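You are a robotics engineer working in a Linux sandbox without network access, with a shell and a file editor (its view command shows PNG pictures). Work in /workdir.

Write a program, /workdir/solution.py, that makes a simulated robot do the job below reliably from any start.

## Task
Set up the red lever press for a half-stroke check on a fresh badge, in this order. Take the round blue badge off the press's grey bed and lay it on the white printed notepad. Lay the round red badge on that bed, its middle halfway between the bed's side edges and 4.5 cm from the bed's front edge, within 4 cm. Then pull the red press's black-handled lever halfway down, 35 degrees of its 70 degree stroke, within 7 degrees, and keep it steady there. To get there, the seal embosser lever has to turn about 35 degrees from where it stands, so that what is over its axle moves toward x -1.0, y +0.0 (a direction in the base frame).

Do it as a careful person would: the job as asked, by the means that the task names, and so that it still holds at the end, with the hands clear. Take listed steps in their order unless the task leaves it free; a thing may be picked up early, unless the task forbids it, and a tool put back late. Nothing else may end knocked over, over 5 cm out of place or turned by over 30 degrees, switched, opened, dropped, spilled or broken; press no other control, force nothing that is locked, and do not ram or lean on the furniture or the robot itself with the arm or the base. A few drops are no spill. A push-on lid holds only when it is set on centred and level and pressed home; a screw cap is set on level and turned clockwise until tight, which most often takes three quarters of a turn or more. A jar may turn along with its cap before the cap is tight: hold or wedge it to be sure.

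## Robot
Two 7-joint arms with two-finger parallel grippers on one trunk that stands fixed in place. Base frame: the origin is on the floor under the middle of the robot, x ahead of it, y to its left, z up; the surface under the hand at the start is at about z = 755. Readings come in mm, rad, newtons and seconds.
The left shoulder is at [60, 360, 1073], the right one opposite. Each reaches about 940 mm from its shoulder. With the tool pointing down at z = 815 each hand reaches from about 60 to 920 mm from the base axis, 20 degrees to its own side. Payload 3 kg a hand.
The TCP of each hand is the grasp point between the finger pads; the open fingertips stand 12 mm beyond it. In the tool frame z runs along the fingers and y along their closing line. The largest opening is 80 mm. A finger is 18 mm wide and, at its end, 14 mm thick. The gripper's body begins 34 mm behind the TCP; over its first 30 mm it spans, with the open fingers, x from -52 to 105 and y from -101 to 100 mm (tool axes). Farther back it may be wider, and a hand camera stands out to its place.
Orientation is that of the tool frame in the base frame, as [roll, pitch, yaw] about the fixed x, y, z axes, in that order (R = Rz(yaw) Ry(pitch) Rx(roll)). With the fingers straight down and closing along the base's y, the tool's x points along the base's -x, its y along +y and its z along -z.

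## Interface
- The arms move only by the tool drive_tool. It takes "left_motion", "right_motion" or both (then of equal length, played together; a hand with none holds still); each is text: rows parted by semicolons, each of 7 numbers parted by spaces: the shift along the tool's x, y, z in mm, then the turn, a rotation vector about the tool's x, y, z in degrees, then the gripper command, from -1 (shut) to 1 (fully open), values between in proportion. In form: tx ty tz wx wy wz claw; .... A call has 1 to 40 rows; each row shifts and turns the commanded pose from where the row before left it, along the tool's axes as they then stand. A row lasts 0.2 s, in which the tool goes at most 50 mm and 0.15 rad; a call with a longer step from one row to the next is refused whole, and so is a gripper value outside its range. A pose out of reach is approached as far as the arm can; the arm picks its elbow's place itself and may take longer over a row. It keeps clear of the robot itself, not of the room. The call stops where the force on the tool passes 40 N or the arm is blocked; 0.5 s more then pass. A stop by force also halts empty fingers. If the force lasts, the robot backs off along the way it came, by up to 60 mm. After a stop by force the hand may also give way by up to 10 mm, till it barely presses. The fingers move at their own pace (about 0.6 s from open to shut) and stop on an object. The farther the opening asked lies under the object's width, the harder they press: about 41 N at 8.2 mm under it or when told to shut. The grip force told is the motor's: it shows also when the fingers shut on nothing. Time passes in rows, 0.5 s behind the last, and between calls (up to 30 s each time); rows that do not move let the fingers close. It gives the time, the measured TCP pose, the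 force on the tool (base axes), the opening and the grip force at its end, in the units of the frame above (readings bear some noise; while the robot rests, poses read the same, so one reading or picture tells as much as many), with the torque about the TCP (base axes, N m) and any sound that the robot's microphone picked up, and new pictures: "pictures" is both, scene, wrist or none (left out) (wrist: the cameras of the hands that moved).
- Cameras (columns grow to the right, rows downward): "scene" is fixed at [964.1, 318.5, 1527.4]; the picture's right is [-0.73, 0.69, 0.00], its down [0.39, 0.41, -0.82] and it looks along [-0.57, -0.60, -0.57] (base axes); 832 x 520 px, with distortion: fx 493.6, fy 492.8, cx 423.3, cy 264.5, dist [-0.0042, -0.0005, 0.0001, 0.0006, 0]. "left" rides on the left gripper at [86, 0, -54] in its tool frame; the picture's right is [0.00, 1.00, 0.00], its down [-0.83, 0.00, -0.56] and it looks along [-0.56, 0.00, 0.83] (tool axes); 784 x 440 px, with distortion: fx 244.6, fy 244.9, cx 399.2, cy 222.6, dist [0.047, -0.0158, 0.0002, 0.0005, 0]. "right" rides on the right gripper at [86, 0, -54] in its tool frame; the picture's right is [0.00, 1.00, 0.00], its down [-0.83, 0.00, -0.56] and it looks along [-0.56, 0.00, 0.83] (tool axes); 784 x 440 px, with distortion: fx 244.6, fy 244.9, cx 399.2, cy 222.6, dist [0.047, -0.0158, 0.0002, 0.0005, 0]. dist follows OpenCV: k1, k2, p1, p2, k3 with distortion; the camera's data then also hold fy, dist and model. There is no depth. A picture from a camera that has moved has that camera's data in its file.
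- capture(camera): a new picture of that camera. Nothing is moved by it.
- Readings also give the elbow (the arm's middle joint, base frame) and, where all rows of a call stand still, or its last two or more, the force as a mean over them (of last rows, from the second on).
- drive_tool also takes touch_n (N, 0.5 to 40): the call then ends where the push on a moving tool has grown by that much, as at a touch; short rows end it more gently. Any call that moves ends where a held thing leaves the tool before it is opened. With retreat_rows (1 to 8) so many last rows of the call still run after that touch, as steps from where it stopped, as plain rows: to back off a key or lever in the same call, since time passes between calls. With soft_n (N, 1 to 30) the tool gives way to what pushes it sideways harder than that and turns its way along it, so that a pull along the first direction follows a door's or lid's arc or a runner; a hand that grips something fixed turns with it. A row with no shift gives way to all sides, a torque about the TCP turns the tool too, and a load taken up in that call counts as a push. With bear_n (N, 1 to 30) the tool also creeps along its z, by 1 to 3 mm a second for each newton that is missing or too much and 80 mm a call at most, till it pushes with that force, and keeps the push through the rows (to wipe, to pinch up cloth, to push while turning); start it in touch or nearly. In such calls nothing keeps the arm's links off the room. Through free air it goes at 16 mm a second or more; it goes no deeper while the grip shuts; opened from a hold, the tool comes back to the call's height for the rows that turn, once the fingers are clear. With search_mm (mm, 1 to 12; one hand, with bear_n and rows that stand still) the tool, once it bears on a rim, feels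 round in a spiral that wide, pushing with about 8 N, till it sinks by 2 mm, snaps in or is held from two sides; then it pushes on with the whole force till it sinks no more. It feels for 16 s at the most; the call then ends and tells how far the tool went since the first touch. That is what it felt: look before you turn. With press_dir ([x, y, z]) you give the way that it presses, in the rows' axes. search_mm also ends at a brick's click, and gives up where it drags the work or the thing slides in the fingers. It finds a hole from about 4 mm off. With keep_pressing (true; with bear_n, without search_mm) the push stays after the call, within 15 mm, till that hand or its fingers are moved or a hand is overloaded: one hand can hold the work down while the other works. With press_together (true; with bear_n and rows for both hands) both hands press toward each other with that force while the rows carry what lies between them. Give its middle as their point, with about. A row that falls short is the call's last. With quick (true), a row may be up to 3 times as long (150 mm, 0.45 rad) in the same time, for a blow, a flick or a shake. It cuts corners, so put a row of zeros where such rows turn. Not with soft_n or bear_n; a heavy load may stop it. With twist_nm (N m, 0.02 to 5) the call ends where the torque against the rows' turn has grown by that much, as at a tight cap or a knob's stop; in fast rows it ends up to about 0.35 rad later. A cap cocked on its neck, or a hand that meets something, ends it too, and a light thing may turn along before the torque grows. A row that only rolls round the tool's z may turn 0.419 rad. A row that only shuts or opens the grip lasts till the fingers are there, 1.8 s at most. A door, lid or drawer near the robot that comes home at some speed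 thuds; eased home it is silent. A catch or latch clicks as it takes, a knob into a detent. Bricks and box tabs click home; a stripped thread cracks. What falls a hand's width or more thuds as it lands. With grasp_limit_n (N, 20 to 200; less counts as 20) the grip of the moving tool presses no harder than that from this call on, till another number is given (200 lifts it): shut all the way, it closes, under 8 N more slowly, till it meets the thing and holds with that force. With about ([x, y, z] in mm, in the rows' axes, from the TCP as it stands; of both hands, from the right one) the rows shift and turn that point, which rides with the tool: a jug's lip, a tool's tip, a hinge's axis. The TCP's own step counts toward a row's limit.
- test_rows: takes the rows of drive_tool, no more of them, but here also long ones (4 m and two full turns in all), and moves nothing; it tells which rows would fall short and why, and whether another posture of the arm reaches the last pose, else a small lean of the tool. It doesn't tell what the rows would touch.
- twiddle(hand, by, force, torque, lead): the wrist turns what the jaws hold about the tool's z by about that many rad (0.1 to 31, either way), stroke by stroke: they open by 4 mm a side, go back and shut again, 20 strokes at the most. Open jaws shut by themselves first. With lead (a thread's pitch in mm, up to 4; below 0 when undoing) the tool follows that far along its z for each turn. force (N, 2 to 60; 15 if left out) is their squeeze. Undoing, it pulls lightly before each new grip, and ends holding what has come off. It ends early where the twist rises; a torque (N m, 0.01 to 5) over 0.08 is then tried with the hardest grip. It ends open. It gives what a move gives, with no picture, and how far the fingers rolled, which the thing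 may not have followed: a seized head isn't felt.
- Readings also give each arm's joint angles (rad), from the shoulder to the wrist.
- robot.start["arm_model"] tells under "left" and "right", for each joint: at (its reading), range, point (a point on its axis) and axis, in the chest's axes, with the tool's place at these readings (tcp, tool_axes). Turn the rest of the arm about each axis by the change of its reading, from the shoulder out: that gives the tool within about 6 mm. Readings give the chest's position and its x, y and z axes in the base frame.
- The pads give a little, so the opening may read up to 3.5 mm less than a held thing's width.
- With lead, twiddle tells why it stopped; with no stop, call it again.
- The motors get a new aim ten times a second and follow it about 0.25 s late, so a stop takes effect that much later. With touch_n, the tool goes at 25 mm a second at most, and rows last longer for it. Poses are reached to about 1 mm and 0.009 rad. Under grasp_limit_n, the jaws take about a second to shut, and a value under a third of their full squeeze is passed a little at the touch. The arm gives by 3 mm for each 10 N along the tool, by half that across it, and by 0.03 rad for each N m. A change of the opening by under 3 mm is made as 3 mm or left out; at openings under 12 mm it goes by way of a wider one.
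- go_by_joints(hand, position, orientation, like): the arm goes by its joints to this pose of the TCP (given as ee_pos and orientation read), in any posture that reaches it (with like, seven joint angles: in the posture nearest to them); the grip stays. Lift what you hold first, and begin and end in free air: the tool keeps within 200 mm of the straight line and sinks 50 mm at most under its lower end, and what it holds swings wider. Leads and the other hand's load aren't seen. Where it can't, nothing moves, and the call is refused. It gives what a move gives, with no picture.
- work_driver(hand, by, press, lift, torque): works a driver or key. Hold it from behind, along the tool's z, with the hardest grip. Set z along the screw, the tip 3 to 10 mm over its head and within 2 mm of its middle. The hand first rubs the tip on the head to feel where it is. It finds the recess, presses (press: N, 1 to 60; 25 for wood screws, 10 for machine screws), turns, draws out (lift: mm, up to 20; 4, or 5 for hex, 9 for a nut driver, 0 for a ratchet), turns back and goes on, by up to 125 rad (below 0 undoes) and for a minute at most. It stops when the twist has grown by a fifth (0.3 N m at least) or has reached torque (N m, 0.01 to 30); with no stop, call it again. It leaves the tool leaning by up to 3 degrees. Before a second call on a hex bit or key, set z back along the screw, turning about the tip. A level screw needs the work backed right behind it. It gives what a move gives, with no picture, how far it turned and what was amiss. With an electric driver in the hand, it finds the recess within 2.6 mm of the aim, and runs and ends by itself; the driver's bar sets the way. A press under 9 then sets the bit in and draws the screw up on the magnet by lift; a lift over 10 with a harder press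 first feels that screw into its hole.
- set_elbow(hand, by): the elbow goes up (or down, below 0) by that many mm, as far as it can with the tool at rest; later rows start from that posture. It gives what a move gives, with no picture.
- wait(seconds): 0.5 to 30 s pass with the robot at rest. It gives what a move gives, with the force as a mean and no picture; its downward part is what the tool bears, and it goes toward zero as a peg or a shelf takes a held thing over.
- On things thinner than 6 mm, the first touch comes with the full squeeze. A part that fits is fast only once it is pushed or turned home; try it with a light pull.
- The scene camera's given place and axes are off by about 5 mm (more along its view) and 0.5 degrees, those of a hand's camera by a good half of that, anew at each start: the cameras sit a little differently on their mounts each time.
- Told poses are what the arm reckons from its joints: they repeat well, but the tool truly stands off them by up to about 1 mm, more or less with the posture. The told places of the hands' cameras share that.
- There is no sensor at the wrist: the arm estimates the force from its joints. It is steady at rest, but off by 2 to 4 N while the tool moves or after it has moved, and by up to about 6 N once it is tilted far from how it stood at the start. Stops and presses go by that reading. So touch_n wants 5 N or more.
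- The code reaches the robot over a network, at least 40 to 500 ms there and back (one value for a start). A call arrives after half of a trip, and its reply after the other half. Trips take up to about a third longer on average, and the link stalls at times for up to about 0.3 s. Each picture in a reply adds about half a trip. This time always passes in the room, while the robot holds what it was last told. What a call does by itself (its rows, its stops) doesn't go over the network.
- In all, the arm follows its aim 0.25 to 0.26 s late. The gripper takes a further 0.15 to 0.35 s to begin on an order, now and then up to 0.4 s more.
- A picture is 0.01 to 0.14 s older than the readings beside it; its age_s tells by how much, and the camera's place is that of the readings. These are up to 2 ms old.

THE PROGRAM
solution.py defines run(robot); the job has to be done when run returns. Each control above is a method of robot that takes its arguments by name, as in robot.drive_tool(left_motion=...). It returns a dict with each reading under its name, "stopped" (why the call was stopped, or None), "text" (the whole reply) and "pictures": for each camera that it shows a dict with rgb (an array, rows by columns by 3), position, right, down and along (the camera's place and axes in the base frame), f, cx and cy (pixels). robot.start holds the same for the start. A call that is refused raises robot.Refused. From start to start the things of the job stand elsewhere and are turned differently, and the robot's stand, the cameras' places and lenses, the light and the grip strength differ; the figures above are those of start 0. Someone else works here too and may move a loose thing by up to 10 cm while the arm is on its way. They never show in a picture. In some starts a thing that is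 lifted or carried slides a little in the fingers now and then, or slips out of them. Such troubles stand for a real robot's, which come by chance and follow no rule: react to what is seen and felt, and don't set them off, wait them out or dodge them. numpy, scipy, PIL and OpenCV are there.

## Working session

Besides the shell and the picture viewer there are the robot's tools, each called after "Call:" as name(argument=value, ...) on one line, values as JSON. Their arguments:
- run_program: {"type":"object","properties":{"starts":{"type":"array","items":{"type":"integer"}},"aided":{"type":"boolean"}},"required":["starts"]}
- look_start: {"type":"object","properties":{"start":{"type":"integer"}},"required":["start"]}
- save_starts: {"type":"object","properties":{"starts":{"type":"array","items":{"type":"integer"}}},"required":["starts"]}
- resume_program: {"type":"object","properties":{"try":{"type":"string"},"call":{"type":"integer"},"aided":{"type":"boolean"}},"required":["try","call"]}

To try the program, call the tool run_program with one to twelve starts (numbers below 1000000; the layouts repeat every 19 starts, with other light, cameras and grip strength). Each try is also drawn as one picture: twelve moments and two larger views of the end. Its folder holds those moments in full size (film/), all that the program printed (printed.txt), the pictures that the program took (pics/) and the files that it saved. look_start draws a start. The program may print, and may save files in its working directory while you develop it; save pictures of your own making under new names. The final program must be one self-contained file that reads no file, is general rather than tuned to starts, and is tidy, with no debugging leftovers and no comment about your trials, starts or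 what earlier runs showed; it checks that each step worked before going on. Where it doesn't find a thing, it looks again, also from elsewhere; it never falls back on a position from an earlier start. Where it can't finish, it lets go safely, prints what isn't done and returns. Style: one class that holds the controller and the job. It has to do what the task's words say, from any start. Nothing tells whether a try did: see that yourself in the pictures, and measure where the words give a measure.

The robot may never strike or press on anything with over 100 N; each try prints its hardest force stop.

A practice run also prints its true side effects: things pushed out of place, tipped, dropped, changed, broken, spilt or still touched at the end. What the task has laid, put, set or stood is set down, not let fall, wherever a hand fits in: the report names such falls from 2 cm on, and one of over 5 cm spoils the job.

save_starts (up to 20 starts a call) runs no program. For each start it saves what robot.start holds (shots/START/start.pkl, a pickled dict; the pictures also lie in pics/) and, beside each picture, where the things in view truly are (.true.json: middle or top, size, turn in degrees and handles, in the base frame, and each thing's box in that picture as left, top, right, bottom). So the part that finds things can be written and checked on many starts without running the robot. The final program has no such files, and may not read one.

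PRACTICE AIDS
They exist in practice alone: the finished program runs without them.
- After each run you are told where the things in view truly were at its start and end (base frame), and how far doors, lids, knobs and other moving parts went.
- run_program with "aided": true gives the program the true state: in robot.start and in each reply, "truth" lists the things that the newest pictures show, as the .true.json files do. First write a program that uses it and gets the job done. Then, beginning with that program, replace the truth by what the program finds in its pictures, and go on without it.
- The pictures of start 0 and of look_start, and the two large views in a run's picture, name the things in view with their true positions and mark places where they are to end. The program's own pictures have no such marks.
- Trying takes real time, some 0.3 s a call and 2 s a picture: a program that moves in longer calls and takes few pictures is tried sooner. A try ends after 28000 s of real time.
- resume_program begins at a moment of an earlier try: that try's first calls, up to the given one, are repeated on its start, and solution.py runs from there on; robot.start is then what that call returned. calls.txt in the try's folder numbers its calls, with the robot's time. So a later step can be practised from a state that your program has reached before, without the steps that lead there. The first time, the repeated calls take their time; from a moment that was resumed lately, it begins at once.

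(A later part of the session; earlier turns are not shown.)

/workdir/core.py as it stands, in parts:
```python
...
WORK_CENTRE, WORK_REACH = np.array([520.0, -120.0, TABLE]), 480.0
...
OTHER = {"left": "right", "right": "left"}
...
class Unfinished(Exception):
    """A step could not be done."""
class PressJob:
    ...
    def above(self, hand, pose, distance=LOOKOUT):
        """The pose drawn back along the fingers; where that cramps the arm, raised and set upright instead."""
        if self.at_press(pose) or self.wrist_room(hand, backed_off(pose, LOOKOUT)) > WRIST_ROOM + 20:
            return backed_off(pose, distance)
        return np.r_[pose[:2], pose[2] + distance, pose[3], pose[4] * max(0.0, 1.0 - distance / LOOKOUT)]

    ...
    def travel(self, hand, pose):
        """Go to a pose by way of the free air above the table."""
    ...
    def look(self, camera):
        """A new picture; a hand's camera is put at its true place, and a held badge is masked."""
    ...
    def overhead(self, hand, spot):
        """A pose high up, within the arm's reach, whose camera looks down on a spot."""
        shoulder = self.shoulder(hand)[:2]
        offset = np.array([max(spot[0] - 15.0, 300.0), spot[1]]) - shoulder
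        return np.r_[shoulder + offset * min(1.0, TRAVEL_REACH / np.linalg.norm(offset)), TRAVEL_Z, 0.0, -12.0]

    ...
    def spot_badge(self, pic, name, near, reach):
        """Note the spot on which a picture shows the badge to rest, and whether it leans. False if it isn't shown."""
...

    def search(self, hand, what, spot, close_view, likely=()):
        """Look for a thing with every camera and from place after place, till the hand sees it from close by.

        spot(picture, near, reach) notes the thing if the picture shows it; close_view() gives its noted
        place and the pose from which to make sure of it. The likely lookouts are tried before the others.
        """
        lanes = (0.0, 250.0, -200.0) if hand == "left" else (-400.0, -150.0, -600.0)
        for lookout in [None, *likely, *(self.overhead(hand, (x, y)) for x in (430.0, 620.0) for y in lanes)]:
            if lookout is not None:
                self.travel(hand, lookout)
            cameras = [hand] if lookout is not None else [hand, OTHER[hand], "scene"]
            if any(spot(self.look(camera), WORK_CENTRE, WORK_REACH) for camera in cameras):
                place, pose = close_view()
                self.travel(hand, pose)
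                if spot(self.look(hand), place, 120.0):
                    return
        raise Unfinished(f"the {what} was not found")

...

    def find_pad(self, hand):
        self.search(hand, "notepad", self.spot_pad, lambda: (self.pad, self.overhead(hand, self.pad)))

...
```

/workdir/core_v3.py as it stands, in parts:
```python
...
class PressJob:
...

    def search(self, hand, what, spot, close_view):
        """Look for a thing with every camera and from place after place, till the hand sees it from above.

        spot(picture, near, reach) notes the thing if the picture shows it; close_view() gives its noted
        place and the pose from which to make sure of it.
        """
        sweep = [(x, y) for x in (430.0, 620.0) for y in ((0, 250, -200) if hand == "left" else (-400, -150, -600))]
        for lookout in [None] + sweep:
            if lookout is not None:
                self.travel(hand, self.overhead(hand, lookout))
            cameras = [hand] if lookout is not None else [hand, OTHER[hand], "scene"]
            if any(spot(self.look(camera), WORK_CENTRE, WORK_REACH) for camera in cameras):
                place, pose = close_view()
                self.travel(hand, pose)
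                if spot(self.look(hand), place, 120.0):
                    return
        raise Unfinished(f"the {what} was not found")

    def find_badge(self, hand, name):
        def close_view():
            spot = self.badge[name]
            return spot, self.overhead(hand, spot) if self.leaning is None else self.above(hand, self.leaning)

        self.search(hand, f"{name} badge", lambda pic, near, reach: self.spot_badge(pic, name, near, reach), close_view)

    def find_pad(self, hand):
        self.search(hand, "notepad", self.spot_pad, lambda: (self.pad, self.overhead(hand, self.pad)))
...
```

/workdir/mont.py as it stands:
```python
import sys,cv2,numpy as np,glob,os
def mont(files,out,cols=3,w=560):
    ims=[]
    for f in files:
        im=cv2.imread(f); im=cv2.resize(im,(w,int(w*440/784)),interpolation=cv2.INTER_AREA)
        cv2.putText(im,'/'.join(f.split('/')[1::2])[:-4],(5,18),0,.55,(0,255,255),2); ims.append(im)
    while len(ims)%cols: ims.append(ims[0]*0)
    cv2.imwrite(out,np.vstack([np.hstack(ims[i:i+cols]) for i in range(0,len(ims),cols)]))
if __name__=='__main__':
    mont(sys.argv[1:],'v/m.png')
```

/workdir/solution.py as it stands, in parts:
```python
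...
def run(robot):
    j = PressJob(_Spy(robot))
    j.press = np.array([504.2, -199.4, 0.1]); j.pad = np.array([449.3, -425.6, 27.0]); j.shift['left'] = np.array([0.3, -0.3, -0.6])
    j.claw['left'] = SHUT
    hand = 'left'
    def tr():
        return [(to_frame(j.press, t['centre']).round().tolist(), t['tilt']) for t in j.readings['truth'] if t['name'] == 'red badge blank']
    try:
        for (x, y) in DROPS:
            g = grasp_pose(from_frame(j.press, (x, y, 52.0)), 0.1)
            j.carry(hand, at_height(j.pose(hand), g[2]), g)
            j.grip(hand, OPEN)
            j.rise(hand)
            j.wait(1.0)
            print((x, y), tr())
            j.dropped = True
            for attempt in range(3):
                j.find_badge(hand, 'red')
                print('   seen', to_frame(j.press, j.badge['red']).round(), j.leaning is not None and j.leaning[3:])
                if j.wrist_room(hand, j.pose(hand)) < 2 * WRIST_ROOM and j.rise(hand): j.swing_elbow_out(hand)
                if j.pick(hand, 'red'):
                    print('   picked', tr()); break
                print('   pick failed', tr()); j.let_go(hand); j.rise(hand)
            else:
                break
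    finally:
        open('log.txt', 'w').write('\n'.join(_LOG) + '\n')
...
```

```bash
cd /workdir && grep -n "wait" runs/019_start39/calls.txt; tail -2 runs/019_start39/calls.txt; grep -n "wait" runs/020_start39/calls.txt; grep "held thing" runs/020_start39/log.txt | cut -c1-220; ls runs/020_start39/pics | tail -24 | grep png; python3 mont.py $(ls runs/020_start39/pics/*.png | tail -11 | head -6)
(cat core.py shim.py; sed -e 's/^            g = grasp_pose.*//; s/^            j.carry.*//; s/^            j.grip(hand, OPEN)//; s/j.claw\[.left.\] = SHUT//' droptest.txt; echo "DROPS = ((45, 70),)") > solution.py
```

```text
68:68 105.0 s wait
99:99 163.4 s wait
113 186.5 s drive_tool
114 186.6 s capture
68:68 105.1 s wait
99:99 160.4 s wait
116:116 185.3 s wait
#33 t153.7 l n13 [] p[426.1, -216.7, 820.9] F[1.2, 1.4, -0.2] w46.2 q[0.22, 1.08, 1.03, 1.68, -1.36, 1.07, 1.77] STOP stopped in row 5 (left hand): the held thing left the tool; the commanded pose is now the measured one
134_left.png
146_left.png
147_right.png
148_scene.png
150_left.png
154_left.png
157_left.png
160_left.png
162_left.png
164_left.png
166_left.png
169_left.png
```

View /workdir/v/m.png

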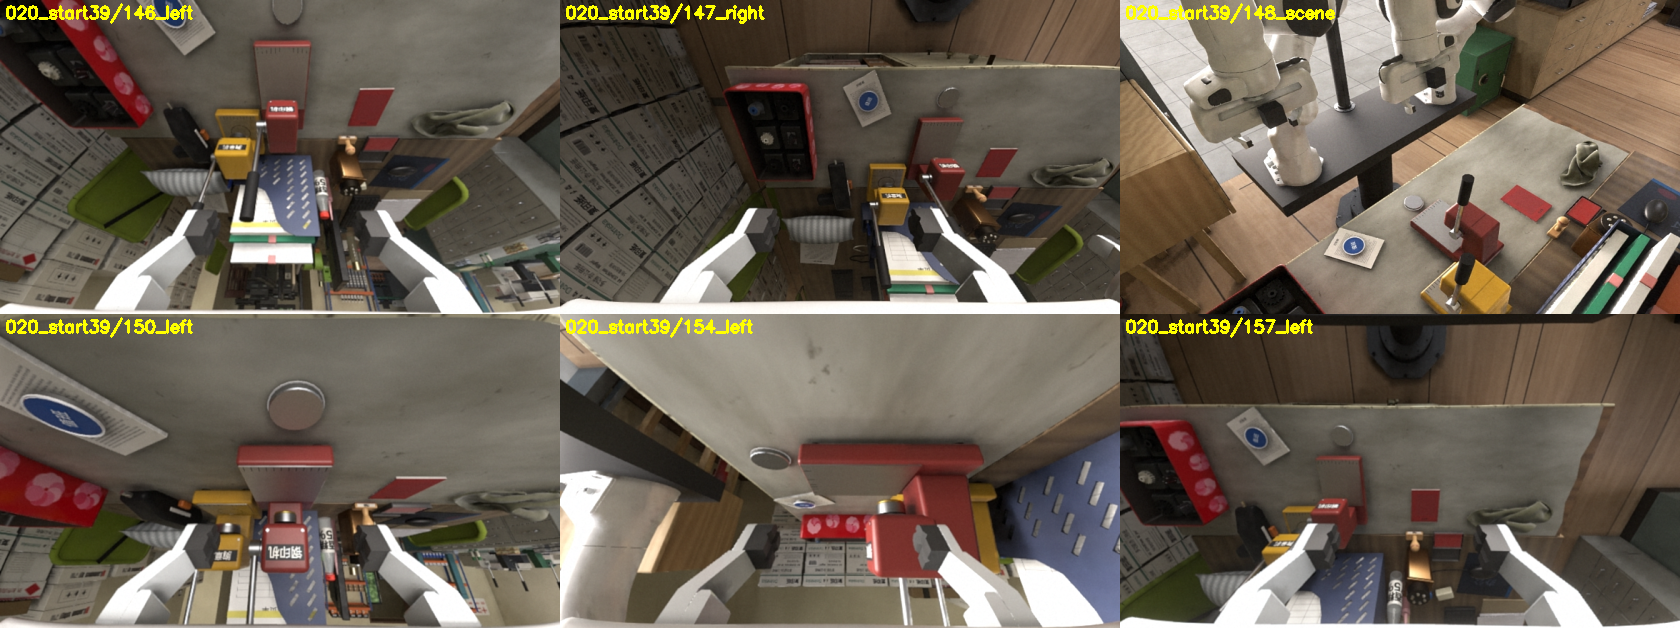

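Call:
resume_program(try="019_start39", call=99, aided=true)

```text
start 39: the program crashed; ended at 209 s after 22 calls; force stops 0; side effects: none; picture: runs/021_start39/film.png
truly, at the start (base frame, mm): blue badge blank middle [546.0, -200.0, 799.0], turned -90.0 degrees; pad of statements middle [449.0, -428.0, 758.0], turned 117.0 degrees; red badge blank middle [393.0, 44.0, 759.0], turned -126.0 degrees; seal embosser bed top [591.0, -200.0, 795.0], turned -90.0 degrees; seal embosser lever middle [650.0, -254.0, 1010.0], turned to 0.0 degrees (shut 0.0, open 70.0)
truly, at the end (base frame, mm): blue badge blank middle [447.0, -429.0, 765.0], turned 155.0 degrees; pad of statements middle [449.0, -428.0, 758.0], turned 117.0 degrees; red badge blank middle [554.0, -85.0, 759.0], turned 2.0 degrees; seal embosser bed top [591.0, -200.0, 795.0], turned -90.0 degrees; seal embosser lever middle [650.0, -254.0, 1010.0], turned to 0.0 degrees (shut 0.0, open 70.0); seal embosser middle [620.0, -200.0, 838.0], turned -90.0 degrees
truly, parts that move: seal embosser lever turns from 0 (shut) to 70 (open) degrees: 0 at the start, 0 to 0 on the way, 0 at the end; cream cabinet top drawer key turns from 0 (shut) to 90 (open) degrees: -0 at the start, -0 to -0 on the way, -0 at the end; cream cabinet top drawer slides from 0 (shut) to 285 (open) mm: 0 at the start, 0 to 0 on the way, 0 at the end; cream cabinet middle drawer slides from 0 (shut) to 285 (open) mm: 0 at the start, 0 to 0 on the way, 0 at the end; badge press ram slides from -1 (shut) to 31 (open) mm: -1 at the start, -1 to -1 on the way, -1 at the end; badge press lever turns from 0 (shut) to 70 (open) degrees: 0 at the start, 0 to 0 on the way, 0 at the end; seal embosser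 ram slides from -1 (shut) to 31 (open) mm: -1 at the start, -1 to -1 on the way, -1 at the end
(45, 70) [([50.0, 114.0, 4.0], 180)]
Traceback (most recent call last):
  File "solution.py", line 989, in run
    j.find_badge(hand, 'red')
    ~~~~~~~~~~~~^^^^^^^^^^^^^
  File "solution.py", line 594, in find_badge
    self.search(hand, f"{name} badge", lambda pic, near, reach: self.spot_badge(pic, name, near, reach),
    ~~~~~~~~~~~^^^^^^^^^^^^^^^^^^^^^^^^^^^^^^^^^^^^^^^^^^^^^^^^^^^^^^^^^^^^^^^^^^^^^^^^^^^^^^^^^^^^^^^^^
  File "solution.py", line 939, in w
    t = time.process_time(); r = f(self, *a, **k)
                                 ~^^^^^^^^^^^^^^^
  File "solution.py", line 580, in search
    raise Unfinished(f"the {what} was not found")
<run_path>.Unfinished: the red badge was not found
```

```bash
cd /workdir && python3 - <<'EOF'
s = open('core.py').read()
old = s[s.index('    def search(self'):s.index('    def find_pad(self')]
new = '''    def search(self, hand, what, spot, close_view):
        """Look for a thing with every camera and from place after place, till the hand sees it from close by.

        spot(picture, near, reach) notes the thing if the picture shows it; close_view() gives its noted
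        place and the pose from which to make sure of it.
        """
        lanes = (0.0, 250.0, -200.0) if hand == "left" else (-400.0, -150.0, -600.0)
        for lookout in [None, *itertools.product((430.0, 620.0), lanes)]:
            if lookout is not None:
                self.travel(hand, self.overhead(hand, lookout))
            cameras = [hand] if lookout is not None else [hand, OTHER[hand], "scene"]
            if any(spot(self.look(camera), WORK_CENTRE, WORK_REACH) for camera in cameras):
                place, pose = close_view()
                self.travel(hand, pose)
                if spot(self.look(hand), place, 120.0):
                    return
        raise Unfinished(f"the {what} was not found")

    def find_badge(self, hand, name):
        def close_view():
            spot = self.badge[name]
            return spot, self.overhead(hand, spot) if self.leaning is None else self.above(hand, self.leaning)

        self.search(hand, f"{name} badge", lambda pic, near, reach: self.spot_badge(pic, name, near, reach), close_view)

'''
s = s.replace(old, new)
open('core.py', 'w').write(s)
EOF
cat core.py shim.py > solution.py; python3 -c "import solution"
```

```text
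(no output)
```

Call:
run_program(starts=[57,59,61,62,63,65,67,70,74,75], aided=true)

```text
start 57: the program ran to its end; ended at 154 s after 87 calls; force stops 0; side effects: none; picture: runs/022_start57/film.png
truly, at the start (base frame, mm): blue badge blank middle [546.0, -200.0, 799.0], turned -90.0 degrees; pad of statements middle [529.0, -525.0, 758.0], turned -99.0 degrees; red badge blank middle [573.0, 0.0, 759.0], turned -116.0 degrees; seal embosser bed top [591.0, -200.0, 795.0], turned -90.0 degrees; seal embosser lever middle [650.0, -254.0, 1010.0], turned to 0.0 degrees (shut 0.0, open 70.0); badge press lever middle [770.0, -404.0, 1013.0], turned to 0.0 degrees (shut 0.0, open 70.0)
truly, at the end (base frame, mm): blue badge blank middle [528.0, -524.0, 765.0], turned -160.0 degrees; pad of statements middle [529.0, -525.0, 758.0], turned -99.0 degrees; red badge blank middle [547.0, -200.0, 799.0], turned -117.0 degrees; seal embosser bed top [591.0, -200.0, 795.0], turned -90.0 degrees; seal embosser lever middle [577.0, -254.0, 986.0], turned to 35.7 degrees (shut 0.0, open 70.0); badge press lever middle [770.0, -404.0, 1013.0], turned to 0.0 degrees (shut 0.0, open 70.0)
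truly, parts that move: seal embosser lever turns from 0 (shut) to 70 (open) degrees: 0 at the start, 0 to 35.7 on the way, 35.7 at the end; badge press lever turns from 0 (shut) to 70 (open) degrees: 0 at the start, 0 to 0 on the way, 0 at the end; seal embosser ram slides from -1 (shut) to 31 (open) mm: -1 at the start, -1 to 14.3 on the way, 14.3 at the end; badge press ram slides from -1 (shut) to 31 (open) mm: -1 at the start, -1 to -1 on the way, -1 at the end; cream cabinet top drawer key turns from 0 (shut) to 90 (open) degrees: -0 at the start, -0 to -0 on the way, -0 at the end; cream cabinet top drawer slides from 0 (shut) to 285 (open) mm: 0 at the start, 0 to 0 on the way, 0 at the end
Done: blue badge on the notepad, red badge on the bed, lever at half stroke.

start 59: the program ran to its end; ended at 172 s after 88 calls; force stops 0; side effects: none; picture: runs/022_start59/film.png
truly, at the start (base frame, mm): blue badge blank middle [496.0, -150.0, 799.0], turned -90.0 degrees; pad of statements middle [462.0, -422.0, 758.0], turned -27.0 degrees; red badge blank middle [389.0, 187.0, 759.0], turned -90.0 degrees; seal embosser bed top [541.0, -150.0, 795.0], turned -90.0 degrees; seal embosser lever middle [600.0, -204.0, 1010.0], turned to 0.0 degrees (shut 0.0, open 70.0)
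truly, at the end (base frame, mm): blue badge blank middle [460.0, -425.0, 765.0], turned -121.0 degrees; pad of statements middle [462.0, -422.0, 758.0], turned -27.0 degrees; red badge blank middle [498.0, -150.0, 799.0], turned -105.0 degrees; seal embosser bed top [541.0, -150.0, 795.0], turned -90.0 degrees; seal embosser lever middle [527.0, -204.0, 986.0], turned to 35.9 degrees (shut 0.0, open 70.0); badge press lever middle [720.0, -354.0, 1013.0], turned to 0.0 degrees (shut 0.0, open 70.0)
truly, parts that move: seal embosser lever turns from 0 (shut) to 70 (open) degrees: 0 at the start, 0 to 35.9 on the way, 35.9 at the end; badge press lever turns from 0 (shut) to 70 (open) degrees: 0 at the start, 0 to 0 on the way, 0 at the end; seal embosser ram slides from -1 (shut) to 31 (open) mm: -1 at the start, -1 to 14.4 on the way, 14.4 at the end; badge press ram slides from -1 (shut) to 31 (open) mm: -1 at the start, -1 to -1 on the way, -1 at the end; cream cabinet top drawer key turns from 0 (shut) to 90 (open) degrees: -0 at the start, -0 to -0 on the way, -0 at the end; cream cabinet top drawer slides from 0 (shut) to 285 (open) mm: 0 at the start, 0 to 0 on the way, 0 at the end; cream cabinet middle drawer slides from 0 (shut) to 285 (open) mm: 0 at the start, 0 to 0 on the way, 0 at the end
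Done: blue badge on the notepad, red badge on the bed, lever at half stroke.

start 61: the program ran to its end; ended at 164 s after 87 calls; force stops 0; side effects: none; picture: runs/022_start61/film.png
truly, at the start (base frame, mm): blue badge blank middle [596.0, -150.0, 799.0], turned -90.0 degrees; pad of statements middle [604.0, -465.0, 758.0], turned 5.0 degrees; red badge blank middle [531.0, 89.0, 759.0], turned -146.0 degrees; seal embosser bed top [641.0, -150.0, 795.0], turned -90.0 degrees; seal embosser lever middle [700.0, -204.0, 1010.0], turned to 0.0 degrees (shut 0.0, open 70.0)
truly, at the end (base frame, mm): blue badge blank middle [605.0, -463.0, 765.0], turned -150.0 degrees; pad of statements middle [604.0, -465.0, 758.0], turned 5.0 degrees; red badge blank middle [600.0, -150.0, 799.0], turned -146.0 degrees; seal embosser bed top [641.0, -150.0, 795.0], turned -90.0 degrees; seal embosser lever middle [627.0, -204.0, 987.0], turned to 35.3 degrees (shut 0.0, open 70.0); badge press lever middle [820.0, -354.0, 1013.0], turned to 0.0 degrees (shut 0.0, open 70.0)
truly, parts that move: seal embosser lever turns from 0 (shut) to 70 (open) degrees: 0 at the start, 0 to 35.3 on the way, 35.3 at the end; badge press lever turns from 0 (shut) to 70 (open) degrees: 0 at the start, 0 to 0 on the way, 0 at the end; seal embosser ram slides from -1 (shut) to 31 (open) mm: -1 at the start, -1 to 14.1 on the way, 14.1 at the end; badge press ram slides from -1 (shut) to 31 (open) mm: -1 at the start, -1 to -1 on the way, -1 at the end; cream cabinet top drawer key turns from 0 (shut) to 90 (open) degrees: -0 at the start, -0 to -0 on the way, -0 at the end; cream cabinet top drawer slides from 0 (shut) to 285 (open) mm: 0 at the start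, 0 to 0 on the way, 0 at the end
Done: blue badge on the notepad, red badge on the bed, lever at half stroke.

start 62: the program ran to its end; ended at 87 s after 57 calls; force stops 0; side effects: none; picture: runs/022_start62/film.png
truly, at the start (base frame, mm): blue badge blank middle [496.0, -200.0, 799.0], turned -90.0 degrees; pad of statements middle [479.0, -462.0, 758.0], turned 176.0 degrees; red badge blank middle [481.0, -48.0, 759.0], turned -150.0 degrees; seal embosser bed top [541.0, -200.0, 795.0], turned -90.0 degrees; seal embosser lever middle [600.0, -254.0, 1010.0], turned to 0.0 degrees (shut 0.0, open 70.0)
truly, at the end (base frame, mm): blue badge blank middle [575.0, -222.0, 799.0], turned -91.0 degrees; pad of statements middle [479.0, -462.0, 758.0], turned 176.0 degrees; red badge blank middle [481.0, -48.0, 759.0], turned -150.0 degrees; seal embosser bed top [541.0, -200.0, 795.0], turned -90.0 degrees; seal embosser lever middle [600.0, -254.0, 1010.0], turned to 0.0 degrees (shut 0.0, open 70.0); badge press lever middle [720.0, -404.0, 1013.0], turned to 0.0 degrees (shut 0.0, open 70.0); seal embosser ram middle [580.0, -200.0, 837.0], slid to -1.0 (shut -1.0, open 31.0); seal embosser middle [570.0, -200.0, 838.0], turned -90.0 degrees; badge press ram middle [700.0, -340.0, 840.0], slid to -1.0 (shut -1.0, open 31.0); badge press middle [720.0, -340.0, 839.0], turned -90.0 degrees; pad of order forms middle [875.0, -233.0, 909.0], turned -90.0 degrees
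truly, parts that move: seal embosser lever turns from 0 (shut) to 70 (open) degrees: 0 at the start, 0 to 0 on the way, 0 at the end; badge press lever turns from 0 (shut) to 70 (open) degrees: 0 at the start, 0 to 0 on the way, 0 at the end; seal embosser ram slides from -1 (shut) to 31 (open) mm: -1 at the start, -1 to -1 on the way, -1 at the end; badge press ram slides from -1 (shut) to 31 (open) mm: -1 at the start, -1 to -1 on the way, -1 at the end; cream cabinet top drawer key turns from 0 (shut) to 90 (open) degrees: -0 at the start, -0 to -0 on the way, -0 at the end; cream cabinet top drawer slides from 0 (shut) to 285 (open) mm: 0 at the start, 0 to 0 on the way, 0 at the end
Stopped: the blue badge was not found. Not done: lay the blue badge on the notepad; lay the red badge on the bed; set the lever to half stroke.

start 63: the program ran to its end; ended at 156 s after 87 calls; force stops 0; side effects: none; picture: runs/022_start63/film.png
truly, at the start (base frame, mm): blue badge blank middle [546.0, -150.0, 799.0], turned -90.0 degrees; pad of statements middle [440.0, -344.0, 758.0], turned 68.0 degrees; red badge blank middle [408.0, -107.0, 759.0], turned -93.0 degrees; seal embosser bed top [591.0, -150.0, 795.0], turned -90.0 degrees; seal embosser lever middle [650.0, -204.0, 1010.0], turned to 0.0 degrees (shut 0.0, open 70.0)
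truly, at the end (base frame, mm): blue badge blank middle [441.0, -347.0, 765.0], turned 45.0 degrees; pad of statements middle [440.0, -344.0, 758.0], turned 67.0 degrees; red badge blank middle [548.0, -150.0, 799.0], turned -93.0 degrees; seal embosser bed top [591.0, -150.0, 795.0], turned -90.0 degrees; seal embosser lever middle [576.0, -204.0, 986.0], turned to 36.0 degrees (shut 0.0, open 70.0); badge press lever middle [770.0, -354.0, 1013.0], turned to 0.0 degrees (shut 0.0, open 70.0)
truly, parts that move: seal embosser lever turns from 0 (shut) to 70 (open) degrees: 0 at the start, 0 to 36 on the way, 36 at the end; badge press lever turns from 0 (shut) to 70 (open) degrees: 0 at the start, 0 to 0 on the way, 0 at the end; seal embosser ram slides from -1 (shut) to 31 (open) mm: -1 at the start, -1 to 14.4 on the way, 14.4 at the end; badge press ram slides from -1 (shut) to 31 (open) mm: -1 at the start, -1 to -1 on the way, -1 at the end; cream cabinet top drawer key turns from 0 (shut) to 90 (open) degrees: -0 at the start, -0 to -0 on the way, -0 at the end; cream cabinet top drawer slides from 0 (shut) to 285 (open) mm: 0 at the start, 0 to 0 on the way, 0 at the end; cream cabinet middle drawer slides from 0 (shut) to 285 (open) mm: 0 at the start, 0 to 0 on the way, 0 at the end
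Done: blue badge on the notepad, red badge on the bed, lever at half stroke.

start 65: the program ran to its end; ended at 195 s after 106 calls; force stops 0; side effects: none; picture: runs/022_start65/film.png
truly, at the start (base frame, mm): blue badge blank middle [546.0, -150.0, 799.0], turned -90.0 degrees; pad of statements middle [451.0, -320.0, 758.0], turned 128.0 degrees; red badge blank middle [466.0, 28.0, 759.0], turned 114.0 degrees; seal embosser bed top [591.0, -150.0, 795.0], turned -90.0 degrees; seal embosser lever middle [650.0, -204.0, 1010.0], turned to 0.0 degrees (shut 0.0, open 70.0)
truly, at the end (base frame, mm): blue badge blank middle [450.0, -319.0, 765.0], turned 37.0 degrees; pad of statements middle [451.0, -320.0, 758.0], turned 128.0 degrees; red badge blank middle [548.0, -149.0, 799.0], turned 117.0 degrees; seal embosser bed top [591.0, -150.0, 795.0], turned -90.0 degrees; seal embosser lever middle [576.0, -204.0, 986.0], turned to 36.2 degrees (shut 0.0, open 70.0); badge press lever middle [770.0, -354.0, 1013.0], turned to 0.0 degrees (shut 0.0, open 70.0)
truly, parts that move: seal embosser lever turns from 0 (shut) to 70 (open) degrees: 0 at the start, 0 to 36.2 on the way, 36.2 at the end; badge press lever turns from 0 (shut) to 70 (open) degrees: 0 at the start, 0 to 0 on the way, 0 at the end; seal embosser ram slides from -1 (shut) to 31 (open) mm: -1 at the start, -1 to 14.5 on the way, 14.5 at the end; badge press ram slides from -1 (shut) to 31 (open) mm: -1 at the start, -1 to -1 on the way, -1 at the end; cream cabinet top drawer key turns from 0 (shut) to 90 (open) degrees: -0 at the start, -0 to -0 on the way, -0 at the end; cream cabinet top drawer slides from 0 (shut) to 285 (open) mm: 0 at the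 start, 0 to 0 on the way, 0 at the end; cream cabinet middle drawer slides from 0 (shut) to 285 (open) mm: 0 at the start, 0 to 0 on the way, 0 at the end
Done: blue badge on the notepad, red badge on the bed, lever at half stroke.

start 67: the program ran to its end; ended at 156 s after 87 calls; force stops 0; side effects: none; picture: runs/022_start67/film.png
truly, at the start (base frame, mm): blue badge blank middle [546.0, -150.0, 799.0], turned -90.0 degrees; pad of statements middle [523.0, -437.0, 758.0], turned -51.0 degrees; red badge blank middle [517.0, -6.0, 759.0], turned 125.0 degrees; seal embosser bed top [591.0, -150.0, 795.0], turned -90.0 degrees; seal embosser lever middle [650.0, -204.0, 1010.0], turned to 0.0 degrees (shut 0.0, open 70.0)
truly, at the end (base frame, mm): blue badge blank middle [520.0, -437.0, 765.0], turned -120.0 degrees; pad of statements middle [523.0, -437.0, 758.0], turned -51.0 degrees; red badge blank middle [548.0, -151.0, 799.0], turned 155.0 degrees; seal embosser bed top [591.0, -150.0, 795.0], turned -90.0 degrees; seal embosser lever middle [576.0, -204.0, 986.0], turned to 36.1 degrees (shut 0.0, open 70.0); badge press lever middle [770.0, -354.0, 1013.0], turned to 0.0 degrees (shut 0.0, open 70.0)
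truly, parts that move: seal embosser lever turns from 0 (shut) to 70 (open) degrees: 0 at the start, 0 to 36.1 on the way, 36.1 at the end; badge press lever turns from 0 (shut) to 70 (open) degrees: 0 at the start, 0 to 0 on the way, 0 at the end; seal embosser ram slides from -1 (shut) to 31 (open) mm: -1 at the start, -1 to 14.5 on the way, 14.5 at the end; badge press ram slides from -1 (shut) to 31 (open) mm: -1 at the start, -1 to -1 on the way, -1 at the end; cream cabinet top drawer key turns from 0 (shut) to 90 (open) degrees: -0 at the start, -0 to -0 on the way, -0 at the end; cream cabinet top drawer slides from 0 (shut) to 285 (open) mm: 0 at the start, 0 to 0 on the way, 0 at the end
Done: blue badge on the notepad, red badge on the bed, lever at half stroke.

start 70: the program ran to its end; ended at 192 s after 105 calls; force stops 0; side effects: none; picture: runs/022_start70/film.png
truly, at the start (base frame, mm): blue badge blank middle [546.0, -150.0, 799.0], turned -90.0 degrees; pad of statements middle [463.0, -371.0, 758.0], turned 35.0 degrees; red badge blank middle [658.0, -24.0, 759.0], turned 112.0 degrees; seal embosser bed top [591.0, -150.0, 795.0], turned -90.0 degrees; seal embosser lever middle [650.0, -204.0, 1010.0], turned to 0.0 degrees (shut 0.0, open 70.0); badge press lever middle [770.0, -354.0, 1013.0], turned to 0.0 degrees (shut 0.0, open 70.0)
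truly, at the end (base frame, mm): blue badge blank middle [463.0, -374.0, 765.0], turned -78.0 degrees; pad of statements middle [463.0, -371.0, 758.0], turned 35.0 degrees; red badge blank middle [548.0, -150.0, 799.0], turned -174.0 degrees; seal embosser bed top [591.0, -150.0, 795.0], turned -90.0 degrees; seal embosser lever middle [577.0, -204.0, 986.0], turned to 35.9 degrees (shut 0.0, open 70.0); badge press lever middle [770.0, -354.0, 1013.0], turned to 0.0 degrees (shut 0.0, open 70.0)
truly, parts that move: seal embosser lever turns from 0 (shut) to 70 (open) degrees: 0 at the start, 0 to 35.9 on the way, 35.9 at the end; badge press lever turns from 0 (shut) to 70 (open) degrees: 0 at the start, 0 to 0 on the way, 0 at the end; seal embosser ram slides from -1 (shut) to 31 (open) mm: -1 at the start, -1 to 14.4 on the way, 14.4 at the end; badge press ram slides from -1 (shut) to 31 (open) mm: -1 at the start, -1 to -1 on the way, -1 at the end; cream cabinet top drawer key turns from 0 (shut) to 90 (open) degrees: -0 at the start, -0 to -0 on the way, -0 at the end; cream cabinet top drawer slides from 0 (shut) to 285 (open) mm: 0 at the start, 0 to 0 on the way, 0 at the end
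Done: blue badge on the notepad, red badge on the bed, lever at half stroke.

start 74: the program ran to its end; ended at 218 s after 118 calls; force stops 0; side effects: none; picture: runs/022_start74/film.png
truly, at the start (base frame, mm): blue badge blank middle [496.0, -150.0, 799.0], turned -90.0 degrees; pad of statements middle [492.0, -404.0, 758.0], turned -39.0 degrees; red badge blank middle [393.0, 82.0, 759.0], turned -9.0 degrees; seal embosser bed top [541.0, -150.0, 795.0], turned -90.0 degrees; seal embosser lever middle [600.0, -204.0, 1010.0], turned to 0.0 degrees (shut 0.0, open 70.0); badge press lever middle [720.0, -354.0, 1013.0], turned to 0.0 degrees (shut 0.0, open 70.0)
truly, at the end (base frame, mm): blue badge blank middle [490.0, -405.0, 765.0], turned -90.0 degrees; pad of statements middle [492.0, -404.0, 758.0], turned -39.0 degrees; red badge blank middle [496.0, -150.0, 799.0], turned -9.0 degrees; seal embosser bed top [541.0, -150.0, 795.0], turned -90.0 degrees; seal embosser lever middle [526.0, -204.0, 986.0], turned to 36.1 degrees (shut 0.0, open 70.0); badge press lever middle [720.0, -354.0, 1013.0], turned to 0.0 degrees (shut 0.0, open 70.0)
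truly, parts that move: seal embosser lever turns from 0 (shut) to 70 (open) degrees: 0 at the start, 0 to 36.1 on the way, 36.1 at the end; badge press lever turns from 0 (shut) to 70 (open) degrees: 0 at the start, 0 to 0 on the way, 0 at the end; seal embosser ram slides from -1 (shut) to 31 (open) mm: -1 at the start, -1 to 14.5 on the way, 14.5 at the end; badge press ram slides from -1 (shut) to 31 (open) mm: -1 at the start, -1 to -1 on the way, -1 at the end; cream cabinet top drawer key turns from 0 (shut) to 90 (open) degrees: -0 at the start, -0 to -0 on the way, -0 at the end; cream cabinet top drawer slides from 0 (shut) to 285 (open) mm: 0 at the start, 0 to 0 on the way, 0 at the end; cream cabinet middle drawer slides from 0 (shut) to 285 (open) mm: 0 at the start, 0 to 0 on the way, 0 at the end
Done: blue badge on the notepad, red badge on the bed, lever at half stroke.

start 75: the program ran to its end; ended at 152 s after 87 calls; force stops 0; side effects: none; picture: runs/022_start75/film.png
truly, at the start (base frame, mm): blue badge blank middle [546.0, -150.0, 799.0], turned -90.0 degrees; pad of statements middle [485.0, -451.0, 758.0], turned 8.0 degrees; red badge blank middle [629.0, -14.0, 759.0], turned -86.0 degrees; seal embosser bed top [591.0, -150.0, 795.0], turned -90.0 degrees; seal embosser lever middle [650.0, -204.0, 1010.0], turned to 0.0 degrees (shut 0.0, open 70.0); badge press lever middle [770.0, -354.0, 1013.0], turned to 0.0 degrees (shut 0.0, open 70.0)
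truly, at the end (base frame, mm): blue badge blank middle [485.0, -451.0, 765.0], turned -135.0 degrees; pad of statements middle [485.0, -451.0, 758.0], turned 8.0 degrees; red badge blank middle [549.0, -151.0, 799.0], turned -26.0 degrees; seal embosser bed top [591.0, -150.0, 795.0], turned -90.0 degrees; seal embosser lever middle [578.0, -204.0, 987.0], turned to 35.0 degrees (shut 0.0, open 70.0); badge press lever middle [770.0, -354.0, 1013.0], turned to 0.0 degrees (shut 0.0, open 70.0)
truly, parts that move: seal embosser lever turns from 0 (shut) to 70 (open) degrees: 0 at the start, 0 to 35 on the way, 35 at the end; badge press lever turns from 0 (shut) to 70 (open) degrees: 0 at the start, 0 to 0 on the way, 0 at the end; seal embosser ram slides from -1 (shut) to 31 (open) mm: -1 at the start, -1 to 14 on the way, 14 at the end; badge press ram slides from -1 (shut) to 31 (open) mm: -1 at the start, -1 to -1 on the way, -1 at the end; cream cabinet top drawer key turns from 0 (shut) to 90 (open) degrees: -0 at the start, -0 to -0 on the way, -0 at the end; cream cabinet top drawer slides from 0 (shut) to 285 (open) mm: 0 at the start, 0 to 0 on the way, 0 at the end
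Done: blue badge on the notepad, red badge on the bed, lever at half stroke.
```

```bash
cd /workdir && grep -v "look(" runs/022_start62/log.txt | cut -c1-150 | sed -n 1,12p;  grep -v "look(" runs/022_start62/log.txt | cut -c1-150 | sed -n 38,110p; ls runs/022_start62/pics | grep png | tr '\n' ' '
```

```text
#1 t3.6 l n15 [] p[379.6, 340.5, 1244.6] F[0.4, -0.3, 0.8] w80.0 q[0.41, -0.76, -0.22, 2.28, -0.15, 1.61, 0.24] 
  TRUTH blue badge blank [496.0, -200.0, 799.0] tilt 0
  TRUTH pad of statements [479.0, -462.0, 758.0] tilt 0
  TRUTH red badge blank [481.0, -48.0, 759.0] tilt 0
#2 capture left
    camera_shift -> [-0.6, 2.4, 2.1] cpu 0.1
#3 t6.2 r n8 [] p[380.1, -580.3, 1245.1] F[-0.3, 0.0, 0.2] w80.0 q[-0.05, -0.58, -0.4, 2.14, -0.22, 1.55, -0.39] 
#4 capture right
    camera_shift -> [0.6, -1.8, -5.1] cpu 0.1
#5 capture right
  spot_badge({..},blue,[520.0, -120.0, 755.0],480.00) -> True [497.0, -203.9, 795.0] cpu 0.1
#6 t10.5 r n15 [] p[481.5, -203.3, 1205.5] F[1.1, -1.2, 0.3] w80.0 q[0.18, -0.22, 0.13, 1.94, 0.09, 1.62, 0.3] 
#23 t34.4 r n10 [] p[459.2, -202.4, 935.6] F[-0.9, 0.2, 1.9] w80.0 q[-1.47, 0.73, 1.78, 2.66, -1.26, 0.84, 1.27] 
#24 capture right
  spot_badge({..},blue,[497.4, -202.5, 795.0],130.00) -> True [496.8, -200.6, 795.0] cpu 0.0
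#25 t35.9 r n3 [] p[483.0, -202.4, 852.1] F[-2.1, -2.1, 1.8] w80.0 q[-1.12, 0.7, 1.33, 2.56, -1.51, 0.68, 1.43] 
  TRUTH blue badge blank [501.0, -202.0, 799.0] tilt 0
#26 capture right
  TRUTH blue badge blank [532.0, -210.0, 799.0] tilt 0
  spot_badge({..},blue,[497.4, -202.5, 795.0],130.00) -> True [499.7, -201.4, 795.0] cpu 0.1
#27 t37.6 r n4 [] p[497.0, -201.2, 824.8] F[-2.4, -0.8, 1.5] w80.0 q[-1.0, 0.75, 1.2, 2.5, -1.6, 0.68, 1.47] 
  TRUTH blue badge blank [575.0, -222.0, 799.0] tilt 0
#28 t39.8 r n8 ['touch_n'] p[496.8, -201.1, 813.4] F[-1.0, -1.2, 1.8] w80.0 q[-0.97, 0.77, 1.16, 2.48, -1.64, 0.68, 1.49] 
#29 t41.9 r n21 ['touch_n'] p[496.7, -201.4, 809.2] F[-0.4, -1.3, 2.7] w80.0 q[-0.96, 0.78, 1.15, 2.48, -1.65, 0.68, 1.5] STOP stopped in row 8 (right
#30 t42.8 r n1 [] p[496.8, -201.6, 810.0] F[0.1, -1.3, 0.9] w80.0 q[-0.96, 0.78, 1.15, 2.48, -1.65, 0.68, 1.5] 
#31 t44.2 r n1 [] p[496.7, -201.6, 810.0] F[-0.3, -1.1, 1.1] w0.0 q[-0.96, 0.78, 1.15, 2.48, -1.64, 0.68, 1.49] 
  close_on(right,[496.6, -201.4, 808.9, -0.2, 15.0]) -> False  cpu 0.0
  pick(right,blue) -> False  cpu 0.2
#32 t45.8 r n1 [] p[496.7, -201.6, 810.0] F[-0.4, -1.0, 1.2] w79.5 q[-0.96, 0.78, 1.15, 2.48, -1.64, 0.68, 1.49] 
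#33 t49.2 r n14 [] p[467.2, -202.6, 1205.3] F[-1.7, -1.1, 0.1] w79.5 q[-1.59, 0.88, 2.35, 2.26, -0.79, 1.43, 0.99] 
#34 capture right
    fit_pad -> ([481.8, -463.9, 84.0],0.76) cpu 1.0
#35 t52.9 r n10 [] p[466.7, -463.8, 1206.2] F[1.1, 0.8, 0.8] w79.5 q[-1.76, 0.99, 2.15, 1.94, -0.71, 1.99, 0.48] 
#36 capture right
    fit_pad -> ([479.7, -465.8, 87.0],0.93) cpu 0.1
  search(right,notepad,fn,fn) -> None  cpu 1.2
#37 capture right
  spot_badge({..},blue,[520.0, -120.0, 755.0],480.00) -> True [576.4, -224.9, 795.0] cpu 0.3
#38 t56.4 r n10 [] p[562.3, -224.8, 1205.6] F[-0.7, -1.6, 0.5] w79.5 q[-1.1, 0.66, 1.78, 1.65, -0.51, 1.79, 0.71] 
#39 capture right
  spot_badge({..},blue,[576.4, -224.9, 795.0],120.00) -> False [576.4, -224.9, 795.0] cpu 0.1
#40 t59.1 r n9 [] p[415.2, -401.1, 1204.5] F[0.8, 1.1, 0.8] w79.5 q[-1.8, 1.06, 2.28, 2.12, -0.62, 1.97, 0.66] 
#41 capture right
  spot_badge({..},blue,[520.0, -120.0, 755.0],480.00) -> True [576.5, -224.7, 795.0] cpu 0.3
#42 t62.1 r n9 [] p[561.9, -224.1, 1205.5] F[-0.3, -2.6, -0.3] w79.5 q[-1.1, 0.66, 1.77, 1.65, -0.51, 1.79, 0.71] 
#43 capture right
  spot_badge({..},blue,[576.5, -224.7, 795.0],120.00) -> False [576.5, -224.7, 795.0] cpu 0.1
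#44 t64.4 r n7 [] p[414.3, -151.3, 1204.3] F[2.2, -1.7, 0.5] w79.5 q[-1.35, 0.75, 2.21, 2.04, -0.41, 1.71, 1.0] 
#45 capture right
  spot_badge({..},blue,[520.0, -120.0, 755.0],480.00) -> False [576.5, -224.7, 795.0] cpu 0.4
#46 t68.8 r n16 [] p[415.1, -599.4, 1204.6] F[0.7, 0.9, -0.2] w79.5 q[-1.88, 1.22, 2.2, 1.9, -0.92, 2.2, 0.3] 
#47 capture right
  spot_badge({..},blue,[520.0, -120.0, 755.0],480.00) -> True [576.3, -225.6, 795.0] cpu 0.2
#48 t72.8 r n15 [] p[562.7, -226.5, 1205.0] F[-0.2, -1.3, 0.7] w79.5 q[-1.04, 0.82, 1.85, 1.64, -0.65, 1.87, 0.8] 
#49 capture right
  spot_badge({..},blue,[576.3, -225.6, 795.0],120.00) -> False [576.3, -225.6, 795.0] cpu 0.1
#50 t75.1 r n7 [] p[605.2, -400.0, 1204.5] F[1.0, -0.4, 0.9] w79.5 q[-1.2, 0.89, 1.8, 1.5, -0.78, 1.98, 0.5] 
#51 capture right
  spot_badge({..},blue,[520.0, -120.0, 755.0],480.00) -> False [576.3, -225.6, 795.0] cpu 0.3
#52 t78.3 r n10 [] p[605.6, -149.5, 1205.1] F[0.8, -1.1, -0.4] w79.5 q[-0.66, 0.82, 1.63, 1.36, -0.68, 1.9, 0.84] 
#53 capture right
  spot_badge({..},blue,[520.0, -120.0, 755.0],480.00) -> False [576.3, -225.6, 795.0] cpu 0.3
#54 t82.8 r n17 [] p[602.9, -600.7, 1205.8] F[-0.3, 0.2, -0.1] w79.5 q[-1.32, 0.93, 1.72, 1.28, -0.95, 2.07, 0.11] 
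#55 capture right
  spot_badge({..},blue,[520.0, -120.0, 755.0],480.00) -> True [576.6, -225.5, 795.0] cpu 0.2
#56 t86.6 r n14 [] p[562.6, -224.6, 1204.6] F[1.1, -2.0, 1.4] w79.5 q[-1.04, 0.79, 1.82, 1.63, -0.62, 1.86, 0.79] 
#57 capture right
  spot_badge({..},blue,[576.6, -225.5, 795.0],120.00) -> False [576.6, -225.5, 795.0] cpu 0.1
000_left.png 000_right.png 000_scene.png 002_left.png 005_right.png 006_right.png 008_right.png 011_right.png 012_right.png 016_right.png 017_right.png 019_right.png 021_right.png 022_right.png 025_right.png 029_right.png 031_right.png 041_right.png 044_right.png 045_right.png 047_right.png 050_right.png 052_right.png 055_right.png 057_right.png 060_right.png 062_right.png 065_right.png 067_right.png 070_right.png 
```

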